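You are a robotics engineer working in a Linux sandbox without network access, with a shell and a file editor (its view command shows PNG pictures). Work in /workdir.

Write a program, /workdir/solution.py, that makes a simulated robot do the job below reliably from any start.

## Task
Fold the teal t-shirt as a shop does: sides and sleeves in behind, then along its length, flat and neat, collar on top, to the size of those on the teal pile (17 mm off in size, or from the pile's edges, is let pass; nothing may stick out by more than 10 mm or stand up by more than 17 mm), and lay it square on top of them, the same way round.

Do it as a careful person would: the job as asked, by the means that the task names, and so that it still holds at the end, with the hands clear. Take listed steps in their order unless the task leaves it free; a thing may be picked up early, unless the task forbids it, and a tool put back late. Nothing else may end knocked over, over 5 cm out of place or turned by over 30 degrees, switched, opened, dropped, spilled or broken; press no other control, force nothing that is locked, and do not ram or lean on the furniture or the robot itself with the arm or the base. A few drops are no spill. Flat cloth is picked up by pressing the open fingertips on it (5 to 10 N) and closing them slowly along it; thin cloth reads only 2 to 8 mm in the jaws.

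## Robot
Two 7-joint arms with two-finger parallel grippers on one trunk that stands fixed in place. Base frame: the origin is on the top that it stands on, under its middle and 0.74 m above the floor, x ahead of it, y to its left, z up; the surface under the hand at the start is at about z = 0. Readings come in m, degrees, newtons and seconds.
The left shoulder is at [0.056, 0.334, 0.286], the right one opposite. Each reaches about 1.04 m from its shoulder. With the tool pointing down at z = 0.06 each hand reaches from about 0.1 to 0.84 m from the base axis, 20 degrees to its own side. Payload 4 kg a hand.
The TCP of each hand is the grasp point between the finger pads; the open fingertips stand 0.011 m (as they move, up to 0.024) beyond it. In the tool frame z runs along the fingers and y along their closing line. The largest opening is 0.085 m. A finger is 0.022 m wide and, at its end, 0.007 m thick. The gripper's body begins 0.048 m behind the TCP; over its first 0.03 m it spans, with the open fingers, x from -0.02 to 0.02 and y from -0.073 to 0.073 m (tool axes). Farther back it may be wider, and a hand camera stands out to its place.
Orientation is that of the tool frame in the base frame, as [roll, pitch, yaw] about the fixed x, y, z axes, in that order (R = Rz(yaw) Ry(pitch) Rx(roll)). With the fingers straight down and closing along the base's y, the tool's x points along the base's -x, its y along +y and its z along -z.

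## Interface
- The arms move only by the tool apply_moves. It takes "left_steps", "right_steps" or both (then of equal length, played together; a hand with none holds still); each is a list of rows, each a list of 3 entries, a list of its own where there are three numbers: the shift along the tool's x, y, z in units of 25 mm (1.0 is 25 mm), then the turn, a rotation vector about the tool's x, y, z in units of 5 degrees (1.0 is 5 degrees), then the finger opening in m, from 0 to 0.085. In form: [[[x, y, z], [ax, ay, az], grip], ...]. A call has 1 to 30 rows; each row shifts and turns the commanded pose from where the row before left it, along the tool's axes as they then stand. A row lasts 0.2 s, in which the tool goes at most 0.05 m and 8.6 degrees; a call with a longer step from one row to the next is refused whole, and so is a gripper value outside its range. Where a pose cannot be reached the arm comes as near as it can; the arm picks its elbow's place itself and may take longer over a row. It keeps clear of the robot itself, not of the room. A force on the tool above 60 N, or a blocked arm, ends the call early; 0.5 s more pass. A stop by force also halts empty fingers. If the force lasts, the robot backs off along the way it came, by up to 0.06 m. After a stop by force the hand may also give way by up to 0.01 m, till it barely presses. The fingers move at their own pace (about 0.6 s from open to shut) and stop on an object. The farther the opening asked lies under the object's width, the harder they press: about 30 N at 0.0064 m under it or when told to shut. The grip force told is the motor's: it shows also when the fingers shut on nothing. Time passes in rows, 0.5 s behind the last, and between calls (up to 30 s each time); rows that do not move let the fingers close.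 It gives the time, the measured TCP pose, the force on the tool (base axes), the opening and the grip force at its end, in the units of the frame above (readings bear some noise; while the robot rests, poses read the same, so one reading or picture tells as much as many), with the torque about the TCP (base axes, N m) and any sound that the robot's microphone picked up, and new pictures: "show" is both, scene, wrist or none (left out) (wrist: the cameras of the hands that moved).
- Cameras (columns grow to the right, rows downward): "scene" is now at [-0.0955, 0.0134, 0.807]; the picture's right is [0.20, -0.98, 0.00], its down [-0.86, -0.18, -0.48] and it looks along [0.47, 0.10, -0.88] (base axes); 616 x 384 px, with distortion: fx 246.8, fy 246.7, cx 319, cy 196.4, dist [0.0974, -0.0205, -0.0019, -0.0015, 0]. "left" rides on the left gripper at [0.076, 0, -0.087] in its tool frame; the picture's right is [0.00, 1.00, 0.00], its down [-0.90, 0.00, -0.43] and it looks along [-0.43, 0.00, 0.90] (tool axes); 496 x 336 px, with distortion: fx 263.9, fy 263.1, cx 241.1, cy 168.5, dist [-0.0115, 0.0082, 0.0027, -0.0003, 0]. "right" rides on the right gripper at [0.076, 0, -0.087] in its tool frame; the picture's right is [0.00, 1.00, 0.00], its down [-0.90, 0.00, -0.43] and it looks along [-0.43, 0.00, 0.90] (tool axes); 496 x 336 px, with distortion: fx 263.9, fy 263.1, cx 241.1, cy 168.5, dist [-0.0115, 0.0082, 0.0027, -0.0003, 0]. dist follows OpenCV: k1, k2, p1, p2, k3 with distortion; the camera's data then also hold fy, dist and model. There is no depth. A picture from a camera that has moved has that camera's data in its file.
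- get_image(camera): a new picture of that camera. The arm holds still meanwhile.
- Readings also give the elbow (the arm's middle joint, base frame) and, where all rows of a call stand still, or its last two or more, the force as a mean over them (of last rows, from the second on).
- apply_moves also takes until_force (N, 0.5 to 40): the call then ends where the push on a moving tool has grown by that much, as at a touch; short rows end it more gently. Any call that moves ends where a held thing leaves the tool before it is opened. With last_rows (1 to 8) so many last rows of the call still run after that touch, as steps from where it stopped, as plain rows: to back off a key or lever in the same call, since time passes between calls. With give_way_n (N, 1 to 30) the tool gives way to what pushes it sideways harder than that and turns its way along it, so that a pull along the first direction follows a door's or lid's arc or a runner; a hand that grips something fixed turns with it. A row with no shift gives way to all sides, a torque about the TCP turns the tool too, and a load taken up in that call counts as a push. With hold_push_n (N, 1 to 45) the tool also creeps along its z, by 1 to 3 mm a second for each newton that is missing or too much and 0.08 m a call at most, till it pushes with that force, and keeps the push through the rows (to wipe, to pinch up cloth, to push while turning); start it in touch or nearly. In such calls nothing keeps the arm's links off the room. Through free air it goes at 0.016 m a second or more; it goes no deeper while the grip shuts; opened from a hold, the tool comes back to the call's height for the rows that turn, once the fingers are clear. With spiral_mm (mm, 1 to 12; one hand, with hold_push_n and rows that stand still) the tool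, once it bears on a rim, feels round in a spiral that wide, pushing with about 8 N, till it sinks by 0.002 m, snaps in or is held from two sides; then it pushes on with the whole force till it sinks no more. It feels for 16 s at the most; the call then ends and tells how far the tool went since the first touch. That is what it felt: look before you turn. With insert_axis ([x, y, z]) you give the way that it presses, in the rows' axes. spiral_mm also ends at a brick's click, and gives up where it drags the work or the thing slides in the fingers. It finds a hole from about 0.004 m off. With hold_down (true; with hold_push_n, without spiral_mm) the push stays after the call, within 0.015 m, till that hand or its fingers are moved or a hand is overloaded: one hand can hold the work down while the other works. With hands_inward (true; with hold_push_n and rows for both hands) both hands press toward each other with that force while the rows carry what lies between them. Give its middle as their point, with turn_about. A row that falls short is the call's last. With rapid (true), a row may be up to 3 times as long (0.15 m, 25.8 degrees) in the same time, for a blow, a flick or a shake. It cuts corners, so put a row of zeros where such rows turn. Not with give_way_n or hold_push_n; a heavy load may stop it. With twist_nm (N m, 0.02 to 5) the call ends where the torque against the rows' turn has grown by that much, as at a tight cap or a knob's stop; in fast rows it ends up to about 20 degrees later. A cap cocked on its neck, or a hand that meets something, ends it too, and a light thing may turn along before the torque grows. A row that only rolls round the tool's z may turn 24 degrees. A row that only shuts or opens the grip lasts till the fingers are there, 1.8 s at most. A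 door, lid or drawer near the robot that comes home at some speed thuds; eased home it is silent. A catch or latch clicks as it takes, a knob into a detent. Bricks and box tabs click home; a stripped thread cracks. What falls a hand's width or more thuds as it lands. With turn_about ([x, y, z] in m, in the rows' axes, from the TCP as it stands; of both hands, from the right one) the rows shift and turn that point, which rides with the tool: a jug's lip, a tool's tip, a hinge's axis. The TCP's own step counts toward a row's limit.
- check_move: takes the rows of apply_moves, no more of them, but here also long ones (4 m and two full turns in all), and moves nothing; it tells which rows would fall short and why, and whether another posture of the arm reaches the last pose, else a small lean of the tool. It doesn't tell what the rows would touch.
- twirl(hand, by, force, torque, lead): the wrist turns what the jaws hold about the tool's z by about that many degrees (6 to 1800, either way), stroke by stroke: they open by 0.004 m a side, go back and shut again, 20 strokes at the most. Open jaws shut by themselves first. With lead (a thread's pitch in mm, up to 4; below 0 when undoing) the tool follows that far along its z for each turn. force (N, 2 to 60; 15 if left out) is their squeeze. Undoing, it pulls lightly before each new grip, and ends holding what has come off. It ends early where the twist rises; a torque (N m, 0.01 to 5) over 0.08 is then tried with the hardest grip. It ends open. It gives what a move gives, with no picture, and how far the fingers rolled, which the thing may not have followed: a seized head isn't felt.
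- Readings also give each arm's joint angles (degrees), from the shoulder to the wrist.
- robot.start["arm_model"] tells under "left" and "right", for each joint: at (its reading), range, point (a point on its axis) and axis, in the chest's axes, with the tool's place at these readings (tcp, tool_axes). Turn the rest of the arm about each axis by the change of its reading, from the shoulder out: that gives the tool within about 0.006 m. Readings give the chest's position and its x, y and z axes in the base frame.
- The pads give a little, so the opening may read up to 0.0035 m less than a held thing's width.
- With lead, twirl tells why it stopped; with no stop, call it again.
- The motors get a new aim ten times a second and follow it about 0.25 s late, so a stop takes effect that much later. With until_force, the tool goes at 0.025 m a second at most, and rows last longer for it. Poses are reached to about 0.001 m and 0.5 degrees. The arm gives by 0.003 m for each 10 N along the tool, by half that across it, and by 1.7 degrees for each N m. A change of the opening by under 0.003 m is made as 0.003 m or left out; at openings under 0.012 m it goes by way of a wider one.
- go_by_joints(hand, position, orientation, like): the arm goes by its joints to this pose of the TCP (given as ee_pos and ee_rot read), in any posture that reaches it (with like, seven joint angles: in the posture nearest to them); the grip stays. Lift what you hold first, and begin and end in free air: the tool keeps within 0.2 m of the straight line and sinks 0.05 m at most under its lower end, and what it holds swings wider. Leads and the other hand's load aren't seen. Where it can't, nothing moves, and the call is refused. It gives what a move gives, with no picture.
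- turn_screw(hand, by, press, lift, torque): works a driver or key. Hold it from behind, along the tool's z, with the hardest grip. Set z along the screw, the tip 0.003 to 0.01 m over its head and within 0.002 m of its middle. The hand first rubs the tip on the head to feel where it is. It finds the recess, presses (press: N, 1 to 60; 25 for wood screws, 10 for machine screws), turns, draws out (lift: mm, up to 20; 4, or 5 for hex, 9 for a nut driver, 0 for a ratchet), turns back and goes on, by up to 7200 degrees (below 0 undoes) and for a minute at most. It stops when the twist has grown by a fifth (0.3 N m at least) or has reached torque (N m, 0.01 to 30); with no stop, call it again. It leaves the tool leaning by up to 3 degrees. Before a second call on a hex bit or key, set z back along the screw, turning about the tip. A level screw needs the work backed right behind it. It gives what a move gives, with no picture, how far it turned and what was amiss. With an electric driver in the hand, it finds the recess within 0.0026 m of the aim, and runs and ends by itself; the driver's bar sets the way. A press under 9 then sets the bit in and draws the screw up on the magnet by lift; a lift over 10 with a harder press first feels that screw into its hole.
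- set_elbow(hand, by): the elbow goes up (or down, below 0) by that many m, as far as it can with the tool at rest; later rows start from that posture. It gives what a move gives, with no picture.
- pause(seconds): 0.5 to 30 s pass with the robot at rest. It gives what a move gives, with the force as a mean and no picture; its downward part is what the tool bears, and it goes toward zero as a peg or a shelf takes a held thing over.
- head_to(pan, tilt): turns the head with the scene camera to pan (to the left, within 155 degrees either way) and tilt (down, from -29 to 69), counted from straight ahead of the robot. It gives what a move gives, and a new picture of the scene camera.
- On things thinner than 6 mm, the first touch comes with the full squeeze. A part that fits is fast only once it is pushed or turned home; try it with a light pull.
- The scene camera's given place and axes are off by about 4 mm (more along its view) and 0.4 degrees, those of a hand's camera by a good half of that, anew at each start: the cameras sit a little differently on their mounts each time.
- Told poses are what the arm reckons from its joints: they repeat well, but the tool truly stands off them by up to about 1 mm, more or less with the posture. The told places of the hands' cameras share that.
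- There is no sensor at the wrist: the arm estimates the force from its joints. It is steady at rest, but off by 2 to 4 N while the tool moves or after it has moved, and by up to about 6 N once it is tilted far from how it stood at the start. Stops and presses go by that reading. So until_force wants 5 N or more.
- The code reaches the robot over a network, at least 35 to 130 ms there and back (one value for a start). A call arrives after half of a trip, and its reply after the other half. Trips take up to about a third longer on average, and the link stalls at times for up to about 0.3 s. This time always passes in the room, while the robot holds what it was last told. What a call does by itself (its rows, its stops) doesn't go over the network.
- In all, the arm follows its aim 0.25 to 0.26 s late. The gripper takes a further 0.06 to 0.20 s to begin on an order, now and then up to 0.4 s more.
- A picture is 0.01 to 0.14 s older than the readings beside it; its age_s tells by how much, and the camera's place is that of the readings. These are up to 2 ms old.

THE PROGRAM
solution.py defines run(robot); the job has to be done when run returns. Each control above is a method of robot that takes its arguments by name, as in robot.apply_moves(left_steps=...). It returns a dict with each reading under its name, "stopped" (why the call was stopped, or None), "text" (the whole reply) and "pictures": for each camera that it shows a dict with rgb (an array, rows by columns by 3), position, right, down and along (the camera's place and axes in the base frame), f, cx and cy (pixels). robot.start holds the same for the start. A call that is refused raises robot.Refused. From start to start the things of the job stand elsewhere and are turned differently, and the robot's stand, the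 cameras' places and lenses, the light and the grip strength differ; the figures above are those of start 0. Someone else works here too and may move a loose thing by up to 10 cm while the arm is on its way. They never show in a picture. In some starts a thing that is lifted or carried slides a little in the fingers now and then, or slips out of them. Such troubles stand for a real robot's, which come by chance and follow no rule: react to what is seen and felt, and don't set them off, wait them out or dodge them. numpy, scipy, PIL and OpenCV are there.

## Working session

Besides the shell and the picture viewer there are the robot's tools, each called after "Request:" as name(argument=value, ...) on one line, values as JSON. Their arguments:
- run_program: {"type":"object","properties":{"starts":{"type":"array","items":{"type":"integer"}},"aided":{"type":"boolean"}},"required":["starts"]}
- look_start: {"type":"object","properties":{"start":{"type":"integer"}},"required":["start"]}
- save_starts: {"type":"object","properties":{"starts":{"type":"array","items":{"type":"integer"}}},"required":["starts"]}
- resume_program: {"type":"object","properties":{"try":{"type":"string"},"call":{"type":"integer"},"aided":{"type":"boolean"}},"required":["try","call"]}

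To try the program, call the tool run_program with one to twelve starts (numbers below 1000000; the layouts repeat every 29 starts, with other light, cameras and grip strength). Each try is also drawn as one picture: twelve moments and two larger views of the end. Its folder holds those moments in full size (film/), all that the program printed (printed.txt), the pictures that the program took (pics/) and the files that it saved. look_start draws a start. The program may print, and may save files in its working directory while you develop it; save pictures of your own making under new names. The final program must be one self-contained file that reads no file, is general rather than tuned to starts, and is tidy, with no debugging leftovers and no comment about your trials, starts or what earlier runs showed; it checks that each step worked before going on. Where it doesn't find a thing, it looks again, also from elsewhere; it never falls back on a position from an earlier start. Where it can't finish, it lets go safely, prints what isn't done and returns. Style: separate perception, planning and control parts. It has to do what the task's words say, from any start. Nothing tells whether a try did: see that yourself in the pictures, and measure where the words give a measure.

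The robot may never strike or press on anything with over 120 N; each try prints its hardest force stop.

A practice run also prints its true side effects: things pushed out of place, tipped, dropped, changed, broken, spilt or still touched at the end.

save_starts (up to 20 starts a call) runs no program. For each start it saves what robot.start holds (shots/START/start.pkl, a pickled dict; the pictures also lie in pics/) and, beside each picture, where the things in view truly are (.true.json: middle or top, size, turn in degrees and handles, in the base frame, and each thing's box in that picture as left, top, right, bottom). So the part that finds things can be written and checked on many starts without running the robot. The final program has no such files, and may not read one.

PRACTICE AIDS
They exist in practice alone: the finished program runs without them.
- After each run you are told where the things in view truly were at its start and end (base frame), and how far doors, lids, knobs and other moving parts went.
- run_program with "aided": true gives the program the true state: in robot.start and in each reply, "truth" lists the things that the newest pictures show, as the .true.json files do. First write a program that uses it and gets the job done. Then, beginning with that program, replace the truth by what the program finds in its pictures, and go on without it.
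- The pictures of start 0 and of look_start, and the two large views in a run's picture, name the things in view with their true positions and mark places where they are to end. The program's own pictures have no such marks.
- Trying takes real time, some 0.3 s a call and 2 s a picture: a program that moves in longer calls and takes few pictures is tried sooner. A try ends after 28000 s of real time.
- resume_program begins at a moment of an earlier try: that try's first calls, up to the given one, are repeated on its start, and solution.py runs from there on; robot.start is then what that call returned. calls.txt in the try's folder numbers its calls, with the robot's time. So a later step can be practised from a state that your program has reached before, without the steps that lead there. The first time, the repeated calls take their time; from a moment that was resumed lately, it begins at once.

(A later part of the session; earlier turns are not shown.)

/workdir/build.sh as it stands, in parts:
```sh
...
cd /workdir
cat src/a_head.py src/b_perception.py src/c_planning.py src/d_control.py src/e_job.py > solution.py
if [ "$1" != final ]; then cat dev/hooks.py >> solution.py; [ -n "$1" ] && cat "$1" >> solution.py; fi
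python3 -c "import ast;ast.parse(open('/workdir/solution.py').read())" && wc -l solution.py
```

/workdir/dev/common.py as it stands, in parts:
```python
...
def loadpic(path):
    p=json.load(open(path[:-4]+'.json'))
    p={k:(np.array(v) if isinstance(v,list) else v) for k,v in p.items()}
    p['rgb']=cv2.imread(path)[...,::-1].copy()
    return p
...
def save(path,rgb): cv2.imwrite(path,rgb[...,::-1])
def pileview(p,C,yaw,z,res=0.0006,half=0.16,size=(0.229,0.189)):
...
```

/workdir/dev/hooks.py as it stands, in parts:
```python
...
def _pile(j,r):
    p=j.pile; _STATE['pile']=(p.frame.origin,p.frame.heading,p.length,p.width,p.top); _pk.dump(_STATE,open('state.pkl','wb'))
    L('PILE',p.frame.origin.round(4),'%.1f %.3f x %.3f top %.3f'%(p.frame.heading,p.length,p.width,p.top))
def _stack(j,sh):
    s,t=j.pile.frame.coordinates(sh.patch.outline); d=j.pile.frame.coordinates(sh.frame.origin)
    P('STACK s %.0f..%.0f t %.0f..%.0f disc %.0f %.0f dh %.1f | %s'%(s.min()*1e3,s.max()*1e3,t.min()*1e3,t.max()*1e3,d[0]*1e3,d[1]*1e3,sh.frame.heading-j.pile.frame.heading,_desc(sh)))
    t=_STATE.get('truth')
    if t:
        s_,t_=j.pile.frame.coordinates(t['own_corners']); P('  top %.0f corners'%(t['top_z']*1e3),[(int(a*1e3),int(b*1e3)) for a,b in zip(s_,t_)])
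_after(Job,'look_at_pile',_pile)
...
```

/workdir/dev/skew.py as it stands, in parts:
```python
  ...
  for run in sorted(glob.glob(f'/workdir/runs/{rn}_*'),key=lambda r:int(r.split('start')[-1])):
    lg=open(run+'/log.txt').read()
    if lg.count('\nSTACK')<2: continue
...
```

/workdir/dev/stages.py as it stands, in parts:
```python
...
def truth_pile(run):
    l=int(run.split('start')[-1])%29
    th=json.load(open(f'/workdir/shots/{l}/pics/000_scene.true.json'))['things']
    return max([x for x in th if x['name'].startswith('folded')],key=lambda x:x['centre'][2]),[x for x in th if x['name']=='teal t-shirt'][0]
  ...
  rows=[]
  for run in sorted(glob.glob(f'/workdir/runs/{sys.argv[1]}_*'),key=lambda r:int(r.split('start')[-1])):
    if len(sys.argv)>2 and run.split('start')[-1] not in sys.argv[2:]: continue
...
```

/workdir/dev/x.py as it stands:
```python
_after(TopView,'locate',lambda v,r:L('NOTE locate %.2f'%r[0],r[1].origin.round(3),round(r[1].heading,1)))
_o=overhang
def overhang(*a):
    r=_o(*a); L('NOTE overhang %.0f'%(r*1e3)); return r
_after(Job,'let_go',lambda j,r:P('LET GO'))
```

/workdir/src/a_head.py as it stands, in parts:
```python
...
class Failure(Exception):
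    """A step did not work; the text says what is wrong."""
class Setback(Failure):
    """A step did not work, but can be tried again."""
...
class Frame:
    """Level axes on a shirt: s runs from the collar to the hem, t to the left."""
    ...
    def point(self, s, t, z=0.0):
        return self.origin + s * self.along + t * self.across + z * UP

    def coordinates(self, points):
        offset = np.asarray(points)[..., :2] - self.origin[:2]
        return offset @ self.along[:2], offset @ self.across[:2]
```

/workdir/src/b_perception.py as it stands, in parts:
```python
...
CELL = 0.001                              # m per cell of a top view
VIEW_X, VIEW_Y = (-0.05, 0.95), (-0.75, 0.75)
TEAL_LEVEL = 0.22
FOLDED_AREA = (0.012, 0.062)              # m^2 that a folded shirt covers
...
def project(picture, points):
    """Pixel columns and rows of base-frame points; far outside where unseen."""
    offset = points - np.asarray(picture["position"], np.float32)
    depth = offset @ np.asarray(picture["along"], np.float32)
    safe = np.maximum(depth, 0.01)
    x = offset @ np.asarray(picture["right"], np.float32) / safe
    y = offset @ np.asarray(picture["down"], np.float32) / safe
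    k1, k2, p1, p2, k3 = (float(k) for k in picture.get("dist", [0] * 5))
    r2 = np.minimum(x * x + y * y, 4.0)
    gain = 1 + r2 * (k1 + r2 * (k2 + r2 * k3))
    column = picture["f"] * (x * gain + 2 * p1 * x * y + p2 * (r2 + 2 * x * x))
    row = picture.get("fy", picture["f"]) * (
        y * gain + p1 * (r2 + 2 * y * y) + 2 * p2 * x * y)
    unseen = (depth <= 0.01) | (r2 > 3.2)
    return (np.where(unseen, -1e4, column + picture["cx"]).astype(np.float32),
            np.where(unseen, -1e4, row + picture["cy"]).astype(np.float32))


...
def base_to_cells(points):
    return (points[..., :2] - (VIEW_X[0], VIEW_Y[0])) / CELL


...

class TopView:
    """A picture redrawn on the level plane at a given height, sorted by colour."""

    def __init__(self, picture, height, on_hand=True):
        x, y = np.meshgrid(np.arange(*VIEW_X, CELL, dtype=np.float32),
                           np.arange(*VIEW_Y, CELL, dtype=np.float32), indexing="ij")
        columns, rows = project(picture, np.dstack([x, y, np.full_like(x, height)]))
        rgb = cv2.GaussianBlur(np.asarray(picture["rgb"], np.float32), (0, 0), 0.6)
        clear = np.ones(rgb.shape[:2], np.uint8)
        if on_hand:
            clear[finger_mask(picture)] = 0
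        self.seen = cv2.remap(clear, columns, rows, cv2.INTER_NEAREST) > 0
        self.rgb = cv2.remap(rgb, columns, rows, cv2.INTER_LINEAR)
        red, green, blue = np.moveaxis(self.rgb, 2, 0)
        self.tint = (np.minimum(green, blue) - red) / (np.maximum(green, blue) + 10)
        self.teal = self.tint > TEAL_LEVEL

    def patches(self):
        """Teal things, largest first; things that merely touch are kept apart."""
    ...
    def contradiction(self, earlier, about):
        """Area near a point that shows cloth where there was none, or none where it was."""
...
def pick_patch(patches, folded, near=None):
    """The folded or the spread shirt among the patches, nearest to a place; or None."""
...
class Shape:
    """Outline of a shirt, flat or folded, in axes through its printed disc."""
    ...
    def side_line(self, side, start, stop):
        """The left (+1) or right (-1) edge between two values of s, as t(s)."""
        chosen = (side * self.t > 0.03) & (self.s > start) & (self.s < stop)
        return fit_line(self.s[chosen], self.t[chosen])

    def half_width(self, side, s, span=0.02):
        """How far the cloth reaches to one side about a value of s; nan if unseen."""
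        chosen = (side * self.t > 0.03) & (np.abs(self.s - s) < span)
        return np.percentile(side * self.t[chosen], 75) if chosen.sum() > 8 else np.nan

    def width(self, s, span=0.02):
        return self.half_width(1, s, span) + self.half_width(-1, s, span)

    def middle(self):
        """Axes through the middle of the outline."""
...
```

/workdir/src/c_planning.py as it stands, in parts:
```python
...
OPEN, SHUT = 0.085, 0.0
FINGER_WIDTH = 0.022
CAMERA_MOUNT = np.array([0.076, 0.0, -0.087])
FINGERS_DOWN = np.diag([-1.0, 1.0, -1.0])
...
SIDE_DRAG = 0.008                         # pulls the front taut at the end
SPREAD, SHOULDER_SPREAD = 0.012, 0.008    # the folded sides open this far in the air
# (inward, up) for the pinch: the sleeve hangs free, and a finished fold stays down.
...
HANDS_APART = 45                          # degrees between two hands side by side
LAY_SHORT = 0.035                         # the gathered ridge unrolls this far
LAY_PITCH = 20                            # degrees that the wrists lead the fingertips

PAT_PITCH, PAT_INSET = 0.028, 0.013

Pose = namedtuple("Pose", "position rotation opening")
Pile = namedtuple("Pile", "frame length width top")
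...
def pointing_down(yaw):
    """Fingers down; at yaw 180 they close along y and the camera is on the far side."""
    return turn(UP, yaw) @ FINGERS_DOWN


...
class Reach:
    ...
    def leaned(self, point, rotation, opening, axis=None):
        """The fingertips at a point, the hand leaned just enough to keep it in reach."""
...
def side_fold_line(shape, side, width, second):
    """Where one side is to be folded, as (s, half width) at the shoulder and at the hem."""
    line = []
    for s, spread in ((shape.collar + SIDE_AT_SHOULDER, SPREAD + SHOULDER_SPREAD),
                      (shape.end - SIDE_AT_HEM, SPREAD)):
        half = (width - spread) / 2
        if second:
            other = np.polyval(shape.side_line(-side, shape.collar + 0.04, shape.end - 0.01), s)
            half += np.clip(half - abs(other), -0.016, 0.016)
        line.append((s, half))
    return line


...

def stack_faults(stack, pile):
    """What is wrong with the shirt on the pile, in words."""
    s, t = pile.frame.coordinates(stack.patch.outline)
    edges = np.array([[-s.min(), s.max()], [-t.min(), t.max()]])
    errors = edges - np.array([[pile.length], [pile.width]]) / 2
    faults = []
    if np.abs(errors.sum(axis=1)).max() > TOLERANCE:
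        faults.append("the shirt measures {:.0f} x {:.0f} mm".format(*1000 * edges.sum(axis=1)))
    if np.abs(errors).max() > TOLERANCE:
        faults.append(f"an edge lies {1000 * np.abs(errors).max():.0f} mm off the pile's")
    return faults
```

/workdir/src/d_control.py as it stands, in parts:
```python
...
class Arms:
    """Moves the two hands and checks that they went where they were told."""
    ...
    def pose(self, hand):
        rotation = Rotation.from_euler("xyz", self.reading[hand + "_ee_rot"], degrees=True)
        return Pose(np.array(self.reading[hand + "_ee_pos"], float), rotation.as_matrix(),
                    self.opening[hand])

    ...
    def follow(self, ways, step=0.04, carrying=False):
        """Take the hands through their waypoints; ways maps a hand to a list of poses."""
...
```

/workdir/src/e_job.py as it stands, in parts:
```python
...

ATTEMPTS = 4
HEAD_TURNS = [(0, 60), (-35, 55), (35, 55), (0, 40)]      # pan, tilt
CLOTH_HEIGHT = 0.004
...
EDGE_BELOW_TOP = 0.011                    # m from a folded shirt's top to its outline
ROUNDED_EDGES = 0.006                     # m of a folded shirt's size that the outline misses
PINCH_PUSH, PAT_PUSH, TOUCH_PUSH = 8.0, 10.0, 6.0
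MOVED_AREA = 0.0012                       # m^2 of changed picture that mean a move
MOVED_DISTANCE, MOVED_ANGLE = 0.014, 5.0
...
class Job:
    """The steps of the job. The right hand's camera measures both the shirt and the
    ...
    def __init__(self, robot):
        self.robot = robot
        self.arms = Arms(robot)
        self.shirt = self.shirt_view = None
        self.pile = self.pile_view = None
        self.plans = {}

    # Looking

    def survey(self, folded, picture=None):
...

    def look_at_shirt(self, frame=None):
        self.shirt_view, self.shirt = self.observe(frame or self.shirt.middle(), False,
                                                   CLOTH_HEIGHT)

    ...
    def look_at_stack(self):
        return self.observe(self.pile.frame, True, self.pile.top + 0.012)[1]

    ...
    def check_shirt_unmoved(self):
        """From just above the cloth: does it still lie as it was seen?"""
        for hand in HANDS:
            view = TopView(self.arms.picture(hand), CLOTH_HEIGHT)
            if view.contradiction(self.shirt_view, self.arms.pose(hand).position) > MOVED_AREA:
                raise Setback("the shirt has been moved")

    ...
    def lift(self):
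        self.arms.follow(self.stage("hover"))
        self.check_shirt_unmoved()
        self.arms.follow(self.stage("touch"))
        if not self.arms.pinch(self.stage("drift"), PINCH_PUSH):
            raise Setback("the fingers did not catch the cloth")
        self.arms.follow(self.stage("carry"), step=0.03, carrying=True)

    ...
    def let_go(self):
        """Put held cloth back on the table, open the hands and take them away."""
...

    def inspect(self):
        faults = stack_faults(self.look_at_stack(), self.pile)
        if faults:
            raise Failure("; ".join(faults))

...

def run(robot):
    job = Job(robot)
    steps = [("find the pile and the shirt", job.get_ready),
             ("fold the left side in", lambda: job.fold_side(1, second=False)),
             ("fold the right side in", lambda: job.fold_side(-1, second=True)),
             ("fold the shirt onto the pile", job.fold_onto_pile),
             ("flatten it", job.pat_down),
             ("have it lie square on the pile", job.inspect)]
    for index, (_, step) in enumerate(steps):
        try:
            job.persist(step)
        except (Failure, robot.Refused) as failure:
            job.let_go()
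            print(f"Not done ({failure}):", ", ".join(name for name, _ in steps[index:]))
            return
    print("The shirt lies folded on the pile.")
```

```bash
cd /workdir && python3 - <<'E'
def sub(f,a,b):
    s=open(f).read(); assert s.count(a)==1,(f,a,s.count(a)); open(f,'w').write(s.replace(a,b))
P='src/b_perception.py'
sub(P,'''        self.rgb = cv2.remap(rgb, columns, rows, cv2.INTER_LINEAR)
        red, green, blue = np.moveaxis(self.rgb, 2, 0)
        self.tint = (np.minimum(green, blue) - red) / (np.maximum(green, blue) + 10)
''','''        self.rgb = cv2.remap(without_colour_cast(rgb), columns, rows, cv2.INTER_LINEAR)
        self.tint = teal_tint(self.rgb)
''')
sub(P,'''class TopView:''','''def teal_tint(rgb):
    red, green, blue = np.moveaxis(rgb, 2, 0)
    return (np.minimum(green, blue) - red) / (np.maximum(green, blue) + 10)


def without_colour_cast(rgb):
    """The picture with its pale parts, which are mostly the table, made grey."""
    brightest, dimmest = rgb.max(axis=2), rgb.min(axis=2)
    pale = ((teal_tint(rgb) < 0.14) & (dimmest > 0.72 * brightest)
            & (dimmest > 70) & (brightest < 250))
    if pale.sum() < 500:
        return rgb
    grey = np.median(rgb[pale], axis=0)
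    return rgb * (grey.mean() / grey)


class TopView:''')
sub(P,"TEAL_LEVEL = 0.22","TEAL_LEVEL = 0.16")
E
cat > dev/tint.py <<'E'
import sys; sys.path.insert(0,'/workdir/dev')
from stages import truth_pile, loadpic
import glob,os,re
exec(''.join(open('/workdir/src/'+f).read() for f in('a_head.py','b_perception.py')))
from multiprocessing import Pool
X,Y=np.meshgrid(np.arange(*VIEW_X,CELL),np.arange(*VIEW_Y,CELL),indexing='ij'); G=np.dstack([X,Y])
def one(a):
    n,f,run=a; pl,sh=truth_pile(run); c=np.array(sh['own_corners']); d=(c[0]+c[1])/2-sh['neck']
    F=Frame(sh['neck'],np.degrees(np.arctan2(d[1],d[0]))); s,t=F.coordinates(G); ps,pt=Frame(pl['centre'],pl['yaw']-90).coordinates(G)
    v=TopView(loadpic(f),0.004,on_hand='scene' not in f); ok=v.seen&(v.rgb[...,1]>40)
    inner=ok&(abs(t)<0.145)&(s>0.05)&(s<0.42)&~((abs(t)<0.09)&(s>0.07)&(s<0.25))
    ring=ok&(s>-0.06)&(s<0.48)&(abs(t)<0.25)&((s<-0.03)|(s>0.46)|((abs(t)>0.185)&(s>0.25)))&~((abs(ps)<0.18)&(abs(pt)<0.17))
    if inner.sum()<10000 or ring.sum()<2000: return None
    tb=cv2.blur(v.tint,(5,5))
    return (n,os.path.basename(f),*np.percentile(tb[inner],[0.5 if 'scene' not in f else 30,50]),*np.percentile(tb[ring],[50,99.5]))
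jobs=[];seen=set()
for run in sorted(glob.glob('/workdir/runs/02[2-9]*')+glob.glob('/workdir/runs/03*'),reverse=True):
    n=int(run.split('start')[-1])
    if n in seen: continue
    seen.add(n); fs=sorted(glob.glob(run+'/pics/*.png')); jobs+=[(n,f,run) for f in fs[2:3]+fs[5:8]]
r=[x for x in Pool(2).map(one,jobs) if x]
A=np.array([x[2:] for x in r]); print(len(r),len(seen)); 
for k,nm in enumerate(['shirt.5','shirt50','table50','table99.5']): print(nm,np.percentile(A[:,k],[0,1,5,50,95,99,100]).round(2))
for i in np.argsort(A[:,0])[:6]: print(r[i][:2],A[i].round(2))
for i in np.argsort(-A[:,3])[:6]: print(r[i][:2],A[i].round(2))
E
python3 dev/tint.py
```

```text
116 35
shirt.5 [-0.04 -0.04 -0.03  0.29  0.33  0.34  0.34]
shirt50 [-0.    0.    0.01  0.34  0.35  0.35  0.36]
table50 [-0.02 -0.02 -0.01 -0.    0.    0.01  0.04]
table99.5 [0.   0.   0.   0.02 0.11 0.13 0.14]
(45, '028_right.png') [-0.04  0.34 -0.01  0.01]
(51, '028_right.png') [-0.04  0.35 -0.01  0.01]
(51, '044_left.png') [-0.04  0.07 -0.01  0.01]
(45, '043_left.png') [-0.04  0.01 -0.01  0.01]
(25, '028_right.png') [-0.03  0.35 -0.01  0.05]
(37, '044_left.png') [-0.03  0.01 -0.    0.05]
(72, '020_left.png') [ 0.27  0.33 -0.    0.14]
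(66, '021_left.png') [0.25 0.3  0.04 0.13]
(49, '022_left.png') [ 0.27  0.33 -0.    0.12]
(56, '016_left.png') [ 0.3   0.35 -0.01  0.11]
(61, '020_left.png') [ 0.24  0.31 -0.    0.11]
(59, '020_left.png') [ 0.24  0.31 -0.01  0.11]
```

```bash
cd /workdir && cat > dev/contra2.py <<'E'
import sys; sys.path.insert(0,'/workdir/dev')
from common import *
import glob,re
exec(''.join(open('/workdir/src/'+f).read() for f in('a_head.py','b_perception.py')))
for run in sorted(glob.glob(f'/workdir/runs/{sys.argv[1]}_*')):
    calls=re.findall(r'^#(\d+) get_image (\S+)',open(run+'/log.txt').read(),re.M); out=[]
    for k,c in calls:
        f=glob.glob(run+f'/pics/{int(k):03d}_*.png')[0]; p=loadpic(f)
        if 'look_at_shirt' in c:
            E=TopView(p,0.004); pa=pick_patch(E.patches(),False)
            if pa is None: out.append('[none]'); continue
            m=np.zeros(E.teal.shape,np.uint8); o=((np.vstack([pa.outline])-(VIEW_X[0],VIEW_Y[0]))/CELL).round().astype(np.int32); 
            try:
                sh=Shape(pa); x,y=np.meshgrid(np.arange(sh.collar+0.03,sh.frame.coordinates(pa.disc)[0]-0.045,0.001),np.arange(-0.05,0.05,0.001)); cc=base_to_cells(sh.frame.point(x[...,None],y[...,None])).astype(int)
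                out.append('[len %.0f min %.2f]'%(sh.length*1e3,np.percentile(E.tint[cc[...,0],cc[...,1]],1)))
            except Failure as e: out.append('[%s]'%e)
        elif 'unmoved' in c:
            R=np.array([p['right'],p['down'],p['along']]); Rc=np.array([[0,1,0],[-0.9,0,-0.43],[-0.43,0,0.9]])
            tcp=p['position']-(R.T@Rc)@np.array([0.076,0,-0.087])
            out.append('%.1f'%(TopView(p,0.004).contradiction(E,tcp)*1e4))
    print(run[-2:],' '.join(out[:14]))
E
python3 dev/contra2.py 029
```

```text
Traceback (most recent call last):
  File "/workdir/dev/contra2.py", line 8, in <module>
    f=glob.glob(run+f'/pics/{int(k):03d}_*.png')[0]; p=loadpic(f)
      ~~~~~~~~~~~~~~~~~~~~~~~~~~~~~~~~~~~~~~~~~~^^^
IndexError: list index out of range
```

```bash
cd /workdir && python3 - <<'E'
s=open('dev/contra2.py').read()
s=s.replace("calls=re.findall(r'^#(\\d+) get_image (\\S+)',open(run+'/log.txt').read(),re.M); out=[]","calls=re.findall(r'^#(\\d+) (?:get_image|head_to|.* head_to) (\\S+)',open(run+'/log.txt').read(),re.M); out=[]; fs=[f for f in sorted(glob.glob(run+'/pics/*.png')) if not os.path.basename(f).startswith('000')]")
s=s.replace("for k,c in calls:\n        f=glob.glob(run+f'/pics/{int(k):03d}_*.png')[0]; p=loadpic(f)","for (k,c),f in zip(calls,fs):\n        p=loadpic(f)")
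open('dev/contra2.py','w').write(s)
E
python3 dev/contra2.py 029
```

```text
59 [len 444 min 0.28] 0.0 0.0 [len 442 min 0.26] 0.0 0.0 [len 439 min 0.22] 0.0 0.0
60 [len 440 min 0.28] 0.0 0.0 [len 437 min 0.26] 0.0 0.0 [len 435 min 0.21] 0.0 0.0
61 [len 444 min 0.27] 0.0 0.0 [len 440 min 0.25] 0.0 0.0 [len 440 min 0.24] 0.0 0.0 [len 440 min 0.24] 0.0 0.0 [len 439 min 0.24] 0.0
63 [len 441 min 0.28] 0.0 0.0 [len 439 min 0.26] 0.0 0.0 [len 435 min 0.21] 0.0 0.0
64 [len 446 min 0.27] 0.0 0.0 [len 444 min 0.25] 0.0 0.0 [len 438 min 0.20] 12.0 0.0
66 [len 443 min 0.30] 0.0 0.0 [len 441 min 0.29] 0.0 0.0 [len 438 min 0.26] 0.0 0.0
68 [len 442 min 0.29] 0.0 0.0 [len 438 min 0.27] 0.0 0.0 [len 434 min 0.22] 0.0 0.0
69 [len 444 min 0.27] 0.0 0.0 [len 439 min 0.24] [len 437 min 0.24] 0.0 0.0 [len 438 min 0.24] [an end of the shirt is out of sight] [len 444 min 0.31] [len 439 min 0.26] 0.0 0.0 [len 439 min 0.24]
70 [len 447 min 0.30] 0.0 0.0 [len 444 min 0.28] 0.0 0.0 [len 444 min 0.22] 0.0 0.0
71 [len 445 min 0.29] 0.0 0.0 [len 443 min 0.27] 0.0 0.0 [len 439 min 0.20] 0.0 0.0
72 [len 445 min 0.30] 0.0 0.0 [len 443 min 0.29] 0.0 0.0 [len 439 min 0.24] 0.0 0.0
85 [len 448 min 0.28] 0.0 0.0 [len 445 min 0.25] 0.0 0.0 [len 440 min 0.22] 5.9 0.0
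```

```bash
cd /workdir && cat > dev/sh.py <<'E'
import sys; sys.path.insert(0,'/workdir/dev')
import glob,re,os,numpy as np
for rn in sys.argv[1:]:
  for run in sorted(glob.glob(f'/workdir/runs/{rn}_*'),key=lambda r:int(r.split('start')[-1])):
    lg=open(run+'/log.txt').read()
    if lg.count('\nSTACK')<2: continue
    S=[[np.array([float(x) for x in q.split()]) for q in m[1:]]+[float(m[0])] for m in re.findall(r'SHIRT .*hd (\S+) .* L (.*) R (.*?) top',lg)]
    K=[[np.array([float(x) for x in q.split()]) for q in m] for m in re.findall(r'STACK .* L (.*) R (.*)',lg)]
    e=re.findall(r'STACK s (\S+) t (\S+)',lg)[-1]; m=re.search(r'VARY (.*)',lg)
    f=lambda a,i:' '.join('%3.0f'%a[k] for k in i)
    print(os.path.basename(run)[:3],run.split('start')[-1],'hd %4.1f'%S[0][2],'| 1st L',f(S[1][0],[0,3,5]),'| 2nd L',f(S[-1][0],[0,3,5]),'R',f(S[-1][1],[0,3,5]),'w',f(S[-1][0]+S[-1][1],[0,3,5]),'| end L',f(K[-1][0],[0,2]),'R',f(K[-1][1],[0,2]),'w',f(K[-1][0]+K[-1][1],[0,2]),'t',e[1],len(S),m.group(1) if m else '')
E
python3 dev/sh.py 025 028 029
```

```text
025 34 hd -2.3 | 1st L  84  81  81 | 2nd L  75  84  88 R  89  78  82 w 164 162 170 | end L  91  85 R  93  87 w 184 172 t -100..86 3 
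025 36 hd  6.1 | 1st L  88  83  83 | 2nd L  86  94  94 R  85  76  77 w 171 170 171 | end L 105  96 R  94  84 w 199 180 t -96..107 3 
025 37 hd -1.1 | 1st L  84  80  81 | 2nd L  82  88  93 R  86  83  89 w 168 171 182 | end L  94  90 R  95  89 w 189 179 t -95..94 3 
025 42 hd  0.7 | 1st L  84  77  78 | 2nd L  82  85  86 R  90  89  91 w 172 174 177 | end L  90  85 R  99  93 w 189 178 t -99..92 3 
025 43 hd -2.2 | 1st L  85  70  70 | 2nd L  83  79  82 R  88  82  88 w 171 161 170 | end L  91  81 R  98  89 w 189 170 t -90..100 3 
025 45 hd  2.2 | 1st L  82  81  81 | 2nd L  77  85  87 R  93  79  83 w 170 164 170 | end L  92  83 R 104  93 w 196 176 t -97..101 3 
025 48 hd  2.2 | 1st L  89  80  80 | 2nd L  81  86  86 R  90  86  87 w 171 172 173 | end L 208 205 R nan  79 w nan 284 t -183..121 3 
025 51 hd -1.3 | 1st L  88  77  76 | 2nd L  81  87  90 R  97  80  83 w 178 167 173 | end L  93  84 R 100  92 w 193 176 t -102..95 3 
025 56 hd  0.2 | 1st L  87  86  85 | 2nd L  88  92  92 R  85  83  82 w 173 175 174 | end L  94 110 R 101  85 w 195 195 t -96..117 3 
028 29 hd  0.0 | 1st L  83  84  81 | 2nd L  86  88  90 R  84  82  84 w 170 170 174 | end L  98  89 R  89  81 w 187 170 t -90..98 3 
028 33 hd  3.3 | 1st L  87  81  81 | 2nd L  86  90  92 R  77  72  72 w 163 162 164 | end L 102  93 R  89  80 w 191 173 t -86..107 3 
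028 36 hd  6.1 | 1st L  87  82  81 | 2nd L  84  91  94 R  85  76  78 w 169 167 172 | end L  99  93 R  91  86 w 190 179 t -99..94 3 
028 38 hd -1.6 | 1st L  85  82  82 | 2nd L  78  80  84 R  92  85  90 w 170 165 174 | end L  90  83 R 100  93 w 190 176 t -101..93 3 
028 44 hd  0.8 | 1st L  81  79  79 | 2nd L  78  85  86 R  80  80  82 w 158 165 168 | end L  87  85 R  86  83 w 173 168 t -93..85 3 
028 48 hd  2.1 | 1st L  81  80  80 | 2nd L  77  72  76 R  88  86  91 w 165 158 167 | end L  88  82 R 101  93 w 189 175 t -84..107 3 
028 49 hd -0.6 | 1st L  87  77  79 | 2nd L  78  83  86 R  94  80  84 w 172 163 170 | end L  91  85 R  95  88 w 186 173 t -95..93 3 
028 55 hd  2.6 | 1st L  84  77  78 | 2nd L  73  82  85 R  92  80  81 w 165 162 166 | end L  94  88 R  95  87 w 189 175 t -102..88 3 
028 57 hd -3.7 | 1st L  87  82  80 | 2nd L  81  87  90 R  91  84  86 w 172 171 176 | end L  93  86 R  99  91 w 192 177 t -96..99 3 
029 59 hd  1.6 | 1st L  81  72  75 | 2nd L  79  86  89 R  92  80  83 w 171 166 172 | end L  87  83 R  98  89 w 185 172 t -95..91 3 
029 60 hd  5.0 | 1st L  83  79  80 | 2nd L  78  87  88 R  88  78  78 w 166 165 166 | end L  92  87 R  91  84 w 183 171 t -96..91 3 
029 63 hd -2.5 | 1st L  84  76  77 | 2nd L  74  83  86 R  88  79  82 w 162 162 168 | end L  88  83 R  89  83 w 177 166 t -94..87 3 
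029 64 hd  0.0 | 1st L  84  79  81 | 2nd L  79  83  88 R  83  73  79 w 162 156 167 | end L  93  82 R  96  87 w 189 169 t -90..101 3 
029 66 hd -1.4 | 1st L  84  77  79 | 2nd L  77  85  89 R  90  80  83 w 167 165 172 | end L  93  83 R  94  86 w 187 169 t -93..95 3 
029 68 hd  2.8 | 1st L  77  72  74 | 2nd L  77  82  83 R  99  87  88 w 176 169 171 | end L  94  82 R 107  95 w 201 177 t -108..94 3 
029 70 hd  2.4 | 1st L  85  73  75 | 2nd L  81  85  86 R  98  88  90 w 179 173 176 | end L  94  87 R 110 100 w 204 187 t -108..100 3 
029 71 hd  0.8 | 1st L  84  81  81 | 2nd L  78  85  89 R  87  80  83 w 165 165 172 | end L  91  86 R  95  88 w 186 174 t -94..93 3 
029 72 hd -1.8 | 1st L  86  79  81 | 2nd L  81  87  90 R  84  75  78 w 165 162 168 | end L  97  95 R  89  81 w 186 176 t -104..89 3 
029 85 hd  0.0 | 1st L  87  81  83 | 2nd L  83  82  84 R  80  81  84 w 163 163 168 | end L  92  88 R  93  87 w 185 175 t -86..102 3 
```

```bash
cd /workdir && cat > dev/tru.py <<'E'
import sys; sys.path.insert(0,'/workdir/dev')
from stages import truth_pile
import glob,re,os,ast
exec(open('/workdir/src/a_head.py').read())
for rn in sys.argv[1:]:
  A=[]
  for run in sorted(glob.glob(f'/workdir/runs/{rn}_*'),key=lambda r:int(r.split('start')[-1])):
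    lg=open(run+'/log.txt').read()
    if lg.count('\nSTACK')<2: continue
    t=ast.literal_eval(re.findall(r'TRUE (.*)',lg)[-1]); pl,sh=truth_pile(run); F=Frame(pl['centre'],pl['yaw']-90)
    c=np.array(F.coordinates(t['corners'])).T*1e3; n=np.array(F.coordinates(t['neck']))*1e3; m=np.array(F.coordinates(t['centre']))*1e3
    h=np.array(F.coordinates(t['own_corners'][:2]))[0]*1e3; v=re.search(r'VARY (.*)',lg)
    A.append([*c.ravel(),*n,*m,*h,t['top_z']*1e3])
    print(rn,run.split('start')[-1],'corners',' '.join('(%4.0f %4.0f)'%tuple(x) for x in c),'neck %4.0f %3.0f mid %2.0f %2.0f hem %4.0f %4.0f top %.0f'%(*n,*m,*h,t['top_z']*1e3),v.group(1) if v else '')
  print('mean',np.mean(A,0).round().astype(int).tolist()); print('sd',np.std(A,0).round().astype(int).tolist())
E
python3 dev/tru.py 028 029
```

```text
028 29 corners ( 103   80) ( -90   99) (-104  -79) ( 100  -86) neck -107  -7 mid  7  3 hem -106  -77 top 74 
028 33 corners ( 100  -67) (  92   87) (-103  100) ( -97  -83) neck -107  -1 mid -1 11 hem  -68  -76 top 71 
028 36 corners ( 101  -91) ( 102   78) (-101   89) (-101  -98) neck -113 -10 mid  4 -4 hem  -95  -81 top 73 
028 38 corners (  93  -89) ( 107   76) ( -95   86) (-105  -84) neck -101  -4 mid  8 -4 hem -111  -84 top 74 
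028 44 corners ( 104  -85) ( 101   79) (-114   73) (-113  -82) neck -115 -17 mid  3 -3 hem  -99  -88 top 76 
028 48 corners (  96  -80) ( 103   81) (-109   99) (-113  -76) neck -119   9 mid  5  7 hem  -79  -60 top 73 
028 49 corners ( 102   78) ( -97   82) ( -88  -93) ( 107  -80) neck  -99  -7 mid  8  1 hem -106  -99 top 72 
028 55 corners ( 108  -82) ( 105   81) (-110   86) (-101 -104) neck -113 -17 mid  5 -2 hem  -81  -65 top 73 
028 57 corners ( 103   83) ( -91   88) ( -86 -100) ( 107  -84) neck  -97   3 mid 14 -2 hem -102  -66 top 73 
mean [101, -28, 37, 84, -101, 29, -35, -86, -108, -6, 6, 1, -94, -77, 73]
sd [4, 77, 92, 6, 9, 85, 99, 8, 7, 8, 4, 5, 14, 12, 1]
029 59 corners ( 105  -78) ( 105   81) (-105   84) (-102  -91) neck -111  -5 mid  4 -0 hem -100  -88 top 71 
029 60 corners (  99  -81) (  98   80) (-112   85) (-104 -100) neck -114 -11 mid -1  0 hem -102  -90 top 71 
029 63 corners ( 101   83) (-112   75) ( -96  -99) ( 105  -78) neck -111 -14 mid  4 -0 hem  -99  -85 top 70 
029 64 corners ( 106   75) ( -90  106) (-108  -82) (  97  -74) neck -111   8 mid  3  3 hem -106  -85 top 73 
029 66 corners ( 102  -81) ( 105   80) (-105   91) (-100  -93) neck -111  -4 mid  3  0 hem  -98  -88 top 73 
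029 68 corners ( 102  -84) (  98   85) (-115   92) ( -95 -112) neck -117  -6 mid -2 -3 hem  -90  -72 top 72 
029 70 corners ( 112  -78) ( 105   90) (-107   87) ( -83 -109) neck -108  -2 mid  7 -0 hem  -70  -87 top 71 
029 71 corners (  91  -82) ( 101   80) (-110   85) (-106  -91) neck -116  -3 mid -3 -0 hem -114 -100 top 70 
029 72 corners (  91   81) (-107   76) (-101 -106) (  95  -87) neck -114 -22 mid -3 -3 hem -113  -94 top 73 
029 85 corners ( 101  -79) ( 112   75) ( -95  103) (-114  -58) neck -107   6 mid  7  7 hem  -92  -75 top 72 
mean [101, -32, 42, 83, -105, 34, -41, -89, -112, -5, 2, 0, -98, -86, 72]
sd [6, 73, 95, 9, 6, 85, 92, 16, 3, 8, 4, 3, 12, 8, 1]
```

```bash
cd /workdir && tail -4 runs/029_start70/calls.txt | cut -c1-120; grep -n "look_at_stack" runs/029_start70/log.txt runs/029_start72/log.txt | grep get_image | cut -c1-100; python3 - <<'E'
def sub(f,a,b):
    s=open(f).read(); assert s.count(a)==1,(f,a,s.count(a)); open(f,'w').write(s.replace(a,b))
sub('src/c_planning.py','''def stack_faults(''','''def plan_tucks(reach, stack, pile):
    """Ways for the shut fingers to push in what reaches beyond the pile's sides."""
    s, t = pile.frame.coordinates(stack.patch.outline)
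    upright = pointing_down(pile.frame.heading + 180)
    ways = []
    for side in (1, -1):
        for place in np.arange(0.02, -pile.length / 2 + 0.01, -TUCK_PITCH):
            edge = np.max(side * t[np.abs(s - place) < TUCK_PITCH / 2], initial=0.0)
            if edge > pile.width / 2 + TUCK_SLACK:
                start, end = edge + 0.02, pile.width / 2 + FINGER_THICKNESS - TUCK_DEPTH
                ways.append([reach.leaned(pile.frame.point(place, side * out, pile.top + up),
                                          upright, SHUT)
                             for out, up in ((start, 0.06), (start, 0.002), (end, 0.002),
                                             (start, 0.002), (start, 0.06))])
    return ways


def stack_faults(''')
sub('src/c_planning.py','PAT_PITCH, PAT_INSET = 0.028, 0.013\n','PAT_PITCH, PAT_INSET = 0.028, 0.013\nTUCK_PITCH, TUCK_SLACK, TUCK_DEPTH = 0.024, 0.003, 0.008\n')
sub('src/c_planning.py','FINGER_WIDTH = 0.022\n','FINGER_WIDTH, FINGER_THICKNESS = 0.022, 0.007\n')
sub('src/e_job.py','''    def inspect(self):''','''    def tuck_in(self):
        for way in plan_tucks(self.arms.reach["right"], self.look_at_stack(), self.pile):
            self.arms.follow({"right": way[:1]})
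            self.arms.follow({"right": way[1:]}, step=0.015)

    def inspect(self):''')
sub('dev/hooks.py',"s_,t_=j.pile.frame.coordinates(t['own_corners'])","s_,t_=j.pile.frame.coordinates(t['corners'])")
E
cat > dev/mkres.py <<'E'
import sys,pickle
o,hd,l,w,top=pickle.load(open(f'/workdir/runs/{sys.argv[1]}/state.pkl','rb'))['pile']
open('/workdir/dev/r.py','w').write(open('/workdir/dev/x.py').read()+f'''
def _run(robot):
    import pickle
    robot.start.setdefault('arm_model',_AM); j=Job(robot); j.pile=Pile(Frame({o.tolist()},{hd}),{l},{w},{top}); _pile(j,0)
    j.arms.opening['right']=OPEN if robot.start['right_finger_gap']>0.07 else float(robot.start['right_finger_gap'])
    {sys.argv[2]}
_AM={pickle.load(open('/workdir/shots/0/start.pkl','rb'))['arm_model']!r}
''')
E
python3 dev/mkres.py 029_start70 "j.tuck_in(); j.look_at_stack()"; ./build.sh dev/r.py
```

```text
106 245.4 s get_image
107 247.2 s apply_moves
108 250.2 s apply_moves
109 251.4 s apply_moves
runs/029_start70/log.txt:144:#55 get_image persist/pat_down/look_at_stack/observe/picture 
runs/029_start70/log.txt:272:#106 get_image persist/inspect/look_at_stack/observe/picture 
runs/029_start72/log.txt:144:#55 get_image persist/pat_down/look_at_stack/observe/picture 
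runs/029_start72/log.txt:271:#106 get_image persist/inspect/look_at_stack/observe/picture 
974 solution.py
```

Request:
resume_program(try="029_start70", call=106, aided=true)

```text
start 70: the program ran to its end; ended at 292 s after 24 calls; force stops 0; side effects: none; picture: runs/030_start70/film.png
truly, at the start (base frame, m): teal t-shirt middle [0.39, 0.003, 0.002], its own corners (two of the hem, then the upper outer ends) [[0.629, -0.153, 0.002], [0.613, 0.18, 0.002], [0.263, 0.249, 0.003], [0.287, -0.255, 0.003]], the middle of its top edge [0.187, -0.007, 0.002], 100% lying open; folded teal t-shirt middle [0.409, -0.375, 0.031], turned 100.0 degrees; folded teal t-shirt middle [0.398, -0.387, 0.01], turned 98.0 degrees; dye lot cards box middle [0.615, 0.385, 0.03], turned -90.0 degrees; purple shade leaf middle [0.436, 0.495, 0.016], turned -91.0 degrees; orange shade leaf middle [0.362, 0.495, 0.016], turned -89.0 degrees; leaf rest middle [0.325, 0.495, 0.007], turned -90.0 degrees; blue shade leaf middle [0.288, 0.495, 0.016], turned -93.0 degrees
truly, at the end (base frame, m): teal t-shirt middle [0.416, -0.373, 0.053], its own corners (two of the hem, then the upper outer ends) [[0.347, -0.432, 0.062], [0.315, -0.342, 0.046], [0.378, -0.407, 0.049], [0.352, -0.366, 0.059]], the middle of its top edge [0.304, -0.395, 0.043], 29% lying open; purple shade leaf middle [0.436, 0.495, 0.016], turned -91.0 degrees; orange shade leaf middle [0.362, 0.495, 0.016], turned -89.0 degrees; dye lot cards box middle [0.615, 0.385, 0.03], turned -90.0 degrees; folded teal t-shirt middle [0.409, -0.375, 0.031], turned 100.0 degrees; leaf rest middle [0.325, 0.495, 0.007], turned -90.0 degrees; blue shade leaf middle [0.288, 0.495, 0.016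], turned -93.0 degrees; folded teal t-shirt middle [0.398, -0.387, 0.01], turned 98.0 degrees; yellow shade leaf middle [0.214, 0.495, 0.016], turned -88.0 degrees
STACK s -120..114 t -110..101 disc 6 8 dh 4.1 | disc [418, -368] hd 14.5 col -123 len 229 L 96 94 89 77 R 112 109 102 88
  top 71 corners [(107, -75), (101, 91), (-109, 90), (-88, -105)]
STACK s -119..114 t -100..98 disc 6 8 dh 2.2 | disc [418, -368] hd 12.7 col -122 len 228 L 90 89 88 80 R 102 102 101 88
  top 74 corners [(107, -76), (102, 92), (-107, 90), (-84, -98)]
```

```bash
cd /workdir && cat > dev/seq.py <<'E'
import sys; sys.path.insert(0,'/workdir/dev')
from stages import *
rows=[]
for r in sys.argv[1:]:
    run='/workdir/runs/'+r; pl,sh=truth_pile(run)
    fs=[f for f in sorted(glob.glob(run+'/pics/*_right.png'))]
    ps=[p for p in map(loadpic,fs) if p['position'][2]>0.38 and abs(p['position'][1]-pl['centre'][1])<0.12][-4:]
    rows.append(np.hstack([cv2.resize(pileview(p,pl['centre'],pl['yaw'],0.056,half=0.14),(330,330),interpolation=cv2.INTER_AREA) for p in ps]))
W=max(r.shape[1] for r in rows)
save('/workdir/viz/a.png',np.vstack([np.pad(r,((0,0),(0,W-r.shape[1]),(0,0))) for r in rows]))
E
python3 dev/seq.py 030_start70; grep -A1 tuck_in/follow runs/030_start70/log.txt | grep " r p" | cut -c1-70 | head -4
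```

```text
     r p=[0.4112, -0.2566, 0.1243] F=[-0.6, -0.1, 0.7] gap=0.0 j=[-8, 
     r p=[0.4113, -0.2568, 0.1253] F=[1.1, -0.1, 0.1] gap=0.0 j=[-8, 2
     r p=[0.3892, -0.2616, 0.1248] F=[1.0, 0.8, 0.6] gap=0.0 j=[-9, 22
     r p=[0.3873, -0.261, 0.1245] F=[-0.1, 0.4, -0.6] gap=0.0 j=[-9, 2
```

View /workdir/viz/a.png

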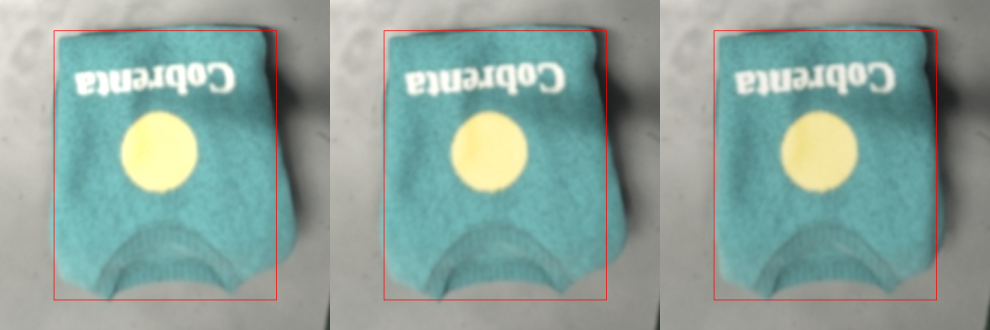

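```bash
cd /workdir && cat > /tmp/pl.py <<'E'
import sys; sys.path.insert(0,'/workdir/dev')
from stages import truth_pile, loadpic
import glob,os,pickle
exec(''.join(open('/workdir/src/'+f).read() for f in('a_head.py','b_perception.py')))
A=[]
for run in sorted(glob.glob('/workdir/runs/02[89]_*')):
    pl,sh=truth_pile(run); F=Frame(pl['centre'],pl['yaw']-90); top=pickle.load(open(run+'/state.pkl','rb'))['pile'][4]
    fs=[f for f in sorted(glob.glob(run+'/pics/*.png')) if not os.path.basename(f).startswith('000')]
    s=Shape(pick_patch(TopView(loadpic(fs[1]),top-0.011).patches(),True,near=F.origin)); m=s.middle()
    A.append([s.length*1e3,s.width((s.collar+s.end)/2,s.length/3)*1e3,*np.array(F.coordinates(m.origin))*1e3,m.heading-F.heading,top*1e3])
A=np.array(A); print(A.mean(0).round(1),A.std(0).round(1),A.min(0).round(1),A.max(0).round(1),sep='\n')
E
python3 /tmp/pl.py; sed -i 's/0.024, 0.003, 0.008$/0.024, 0.004, 0.014/' src/c_planning.py; python3 dev/mkres.py 029_start72 "j.tuck_in(); j.look_at_stack(); j.pat_down(); j.look_at_stack()"; ./build.sh dev/r.py
```

```text
[219.5 181.1   2.4  -0.5   0.3  41.2]
[1.6 1.4 2.1 1.7 0.3 1.1]
[216.1 178.5  -1.3  -2.7  -0.3  37.5]
[223.6 184.    5.8   4.    0.9  42.3]
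974 solution.py
```

Request:
resume_program(try="029_start72", call=106, aided=true)

```text
start 72: the program ran to its end; ended at 361 s after 67 calls; force stops 0; side effects: none; picture: runs/031_start72/film.png
truly, at the start (base frame, m): teal t-shirt middle [0.448, 0.045, 0.002], its own corners (two of the hem, then the upper outer ends) [[0.673, -0.129, 0.002], [0.685, 0.203, 0.002], [0.342, 0.301, 0.003], [0.324, -0.203, 0.003]], the middle of its top edge [0.245, 0.052, 0.002], 100% lying open; folded teal t-shirt middle [0.509, -0.35, 0.031], turned 78.0 degrees; dye lot cards box middle [0.615, 0.435, 0.03], turned -90.0 degrees; folded teal t-shirt middle [0.499, -0.349, 0.01], turned 75.0 degrees
truly, at the end (base frame, m): teal t-shirt middle [0.506, -0.351, 0.053], its own corners (two of the hem, then the upper outer ends) [[0.388, -0.37, 0.053], [0.434, -0.257, 0.043], [0.499, -0.291, 0.063], [0.474, -0.297, 0.062]], the middle of its top edge [0.393, -0.347, 0.042], 27% lying open; folded teal t-shirt middle [0.51, -0.35, 0.031], turned 78.0 degrees; dye lot cards box middle [0.615, 0.435, 0.03], turned -90.0 degrees; purple shade leaf middle [0.436, 0.545, 0.016], turned -91.0 degrees; folded teal t-shirt middle [0.499, -0.349, 0.01], turned 75.0 degrees; orange shade leaf middle [0.362, 0.545, 0.016], turned -89.0 degrees; leaf rest middle [0.325, 0.545, 0.007], turned -90.0 degrees; blue shade leaf middle [0.288, 0.545, 0.016], turned -93.0 degrees; yellow shade leaf middle [0.214, 0.545, 0.016], turned -88.0 degrees
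STACK s -123..112 t -105..89 disc 1 -11 dh 2.1 | disc [507, -358] hd -9.7 col -125 len 236 L 97 100 96 88 R 90 87 81 74
  top 73 corners [(92, 78), (-106, 74), (-100, -108), (95, -89)]
STACK s -128..112 t -92..90 disc 1 -10 dh -0.5 | disc [508, -358] hd -12.3 col -129 len 238 L 93 99 97 92 R 79 82 80 77
  top 73 corners [(92, 78), (-106, 74), (-113, -85), (94, -89)]
STACK s -128..112 t -93..90 disc 1 -10 dh -0.5 | disc [507, -358] hd -12.3 col -128 len 238 L 93 99 97 92 R 79 82 80 77
  top 73 corners [(92, 78), (-106, 74), (-113, -85), (94, -89)]
STACK s -125..113 t -99..90 disc 1 -9 dh 1.2 | disc [508, -357] hd -10.6 col -127 len 237 L 95 99 96 89 R 86 86 82 79
  top 73 corners [(92, 78), (-105, 76), (-105, -98), (96, -89)]
```

```bash
cd /workdir && python3 - <<'E'
def sub(f,a,b):
    s=open(f).read(); assert s.count(a)==1,(f,a,s.count(a)); open(f,'w').write(s.replace(a,b))
P='src/c_planning.py'; J='src/e_job.py'
sub(P,"np.arange(0.02, -pile.length / 2 + 0.01, -TUCK_PITCH)","np.arange(pile.length / 2 - 0.022, -pile.length / 2 + 0.01, -TUCK_PITCH)")
sub(P,"TUCK_PITCH, TUCK_SLACK, TUCK_DEPTH = 0.024, 0.004, 0.014\n","TUCK_PITCH, TUCK_SLACK = 0.0235, 0.004\nTUCK_DEPTH = 0.014                        # pushed cloth springs back this far\n")
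sub(P,"SPREAD, SHOULDER_SPREAD = 0.012, 0.008","SPREAD, SHOULDER_SPREAD = 0.009, 0.008")
sub(P,"LAY_SHORT = 0.035 ","LAY_SHORT = 0.031 ")
sub(P,'''            other = np.polyval(shape.side_line(-side, shape.collar + 0.04, shape.end - 0.01), s)
            half += np.clip(half - abs(other), -0.016, 0.016)
''','''            missing = half - shape.half_width(-side, s, 0.015)
            half += np.clip(np.nan_to_num(missing), -0.016, 0.016)
''')
sub(J,"ROUNDED_EDGES = 0.006 ","ROUNDED_EDGES = 0.008 ")
sub(J,"MOVED_AREA = 0.0012 ","MOVED_AREA = 0.0016 ")
s=open(J).read(); i=s.index("    def tuck_in"); j=s.index("def run(robot)")
s=s[:i]+'''    def square_up(self):
        """Push in what reaches beyond the pile's sides, then measure the result."""
        stack = self.look_at_stack()
        for _ in range(TUCK_ROUNDS):
            ways = plan_tucks(self.arms.reach["right"], stack, self.pile)
            if not ways:
                break
            for way in ways:
                self.arms.follow({"right": way[:1]})
                self.arms.follow({"right": way[1:]}, step=0.015)
            stack = self.look_at_stack()
        faults = stack_faults(stack, self.pile)
        if faults:
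            raise Failure("; ".join(faults))

    def persist(self, step):
        """Do a step; after a setback let go, look at the shirt and do it again."""
        self.seen_unmoved = False
        for _ in range(ATTEMPTS - 1):
            try:
                return step()
            except Setback:
                self.let_go()
                before = self.shirt.frame.origin
                self.look_at_shirt()
                self.seen_unmoved = np.linalg.norm(self.shirt.frame.origin - before) < 0.005
        return step()


'''+s[j:]
open(J,'w').write(s)
sub(J,'("have it lie square on the pile", job.inspect)','("square it with the pile", job.square_up)')
sub(J,"ATTEMPTS = 4\n","ATTEMPTS, TUCK_ROUNDS = 4, 2\n")
sub(J,"        self.plans = {}\n\n    # Looking","        self.plans = {}\n        self.seen_unmoved = False\n\n    # Looking")
sub(J,"        self.check_shirt_unmoved()\n","        if not self.seen_unmoved:\n            self.check_shirt_unmoved()\n")
E
cat > dev/faults.py <<'E'
def _inject(robot):
    c=[t for t in robot.start['truth'] if t['name']=='teal t-shirt'][0]['centre']
    key=min(_FAULTS,key=lambda k:np.hypot(k[0]-c[0],k[1]-c[1]))
    if np.hypot(key[0]-c[0],key[1]-c[1])>0.0025: return
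    name=_FAULTS[key]; P('FAULT',name); n={}
    def count(k): n[k]=n.get(k,0)+1; return n[k]
    def inside(f): return any(x.name==f for x in _tb.extract_stack())
    op=Arms.picture
    def picture(a,cam):
        p=op(a,cam)
        if 'moved' in name:
            if inside('look_at_shirt') and count('s') in(1,4): p=dict(p,position=np.array(p['position'])+([0.0,0.05,0] if n['s']==1 else [0.045,0,0]))
            if inside('look_at_pile') and inside('fold_onto_pile'): p=dict(p,position=np.array(p['position'])+[0.04,0.04,0])
        return p
    Arms.picture=picture
    oi=Arms.pinch
    def pinch(a,*x):
        r=oi(a,*x); k=count('p')
        return False if ('pinch1' in name and k==1) or ('pinch3' in name and k==3) else r
    Arms.pinch=pinch
    of=Arms.follow
    def follow(a,ways,step=0.04,carrying=False):
        if carrying and 'slip' in name and count('c')==int(name[-1]):
            h=list(ways)[0 if 'sh' in name else 1]; of(a,{k:w[:1] for k,w in ways.items()},step)
            of(a,{h:[a.pose(h)._replace(opening=0.03)]*4}); of(a,{h:[a.pose(h)._replace(opening=0.0)]*4}); raise Setback('slip')
        return of(a,ways,step,carrying)
    Arms.follow=follow
    if 'refold' in name:
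        oo=overhang
        globals()['overhang']=lambda *a:(oo(*a),0.03)[count('o')==2]
_run0=_run
def _run(robot):
    _inject(robot); _run0(robot)
E
(cat dev/x.py dev/faults.py; echo "_FAULTS={(0.357,-0.058):'moved',(0.37,-0.014):'pinch1',(0.391,0.002):'pinch3',(0.338,-0.015):'slip_sh1',(0.373,-0.019):'slip_hem3',(0.36,0.061):'refold'}") > dev/r.py; ./build.sh dev/r.py
```

```text
1012 solution.py
```

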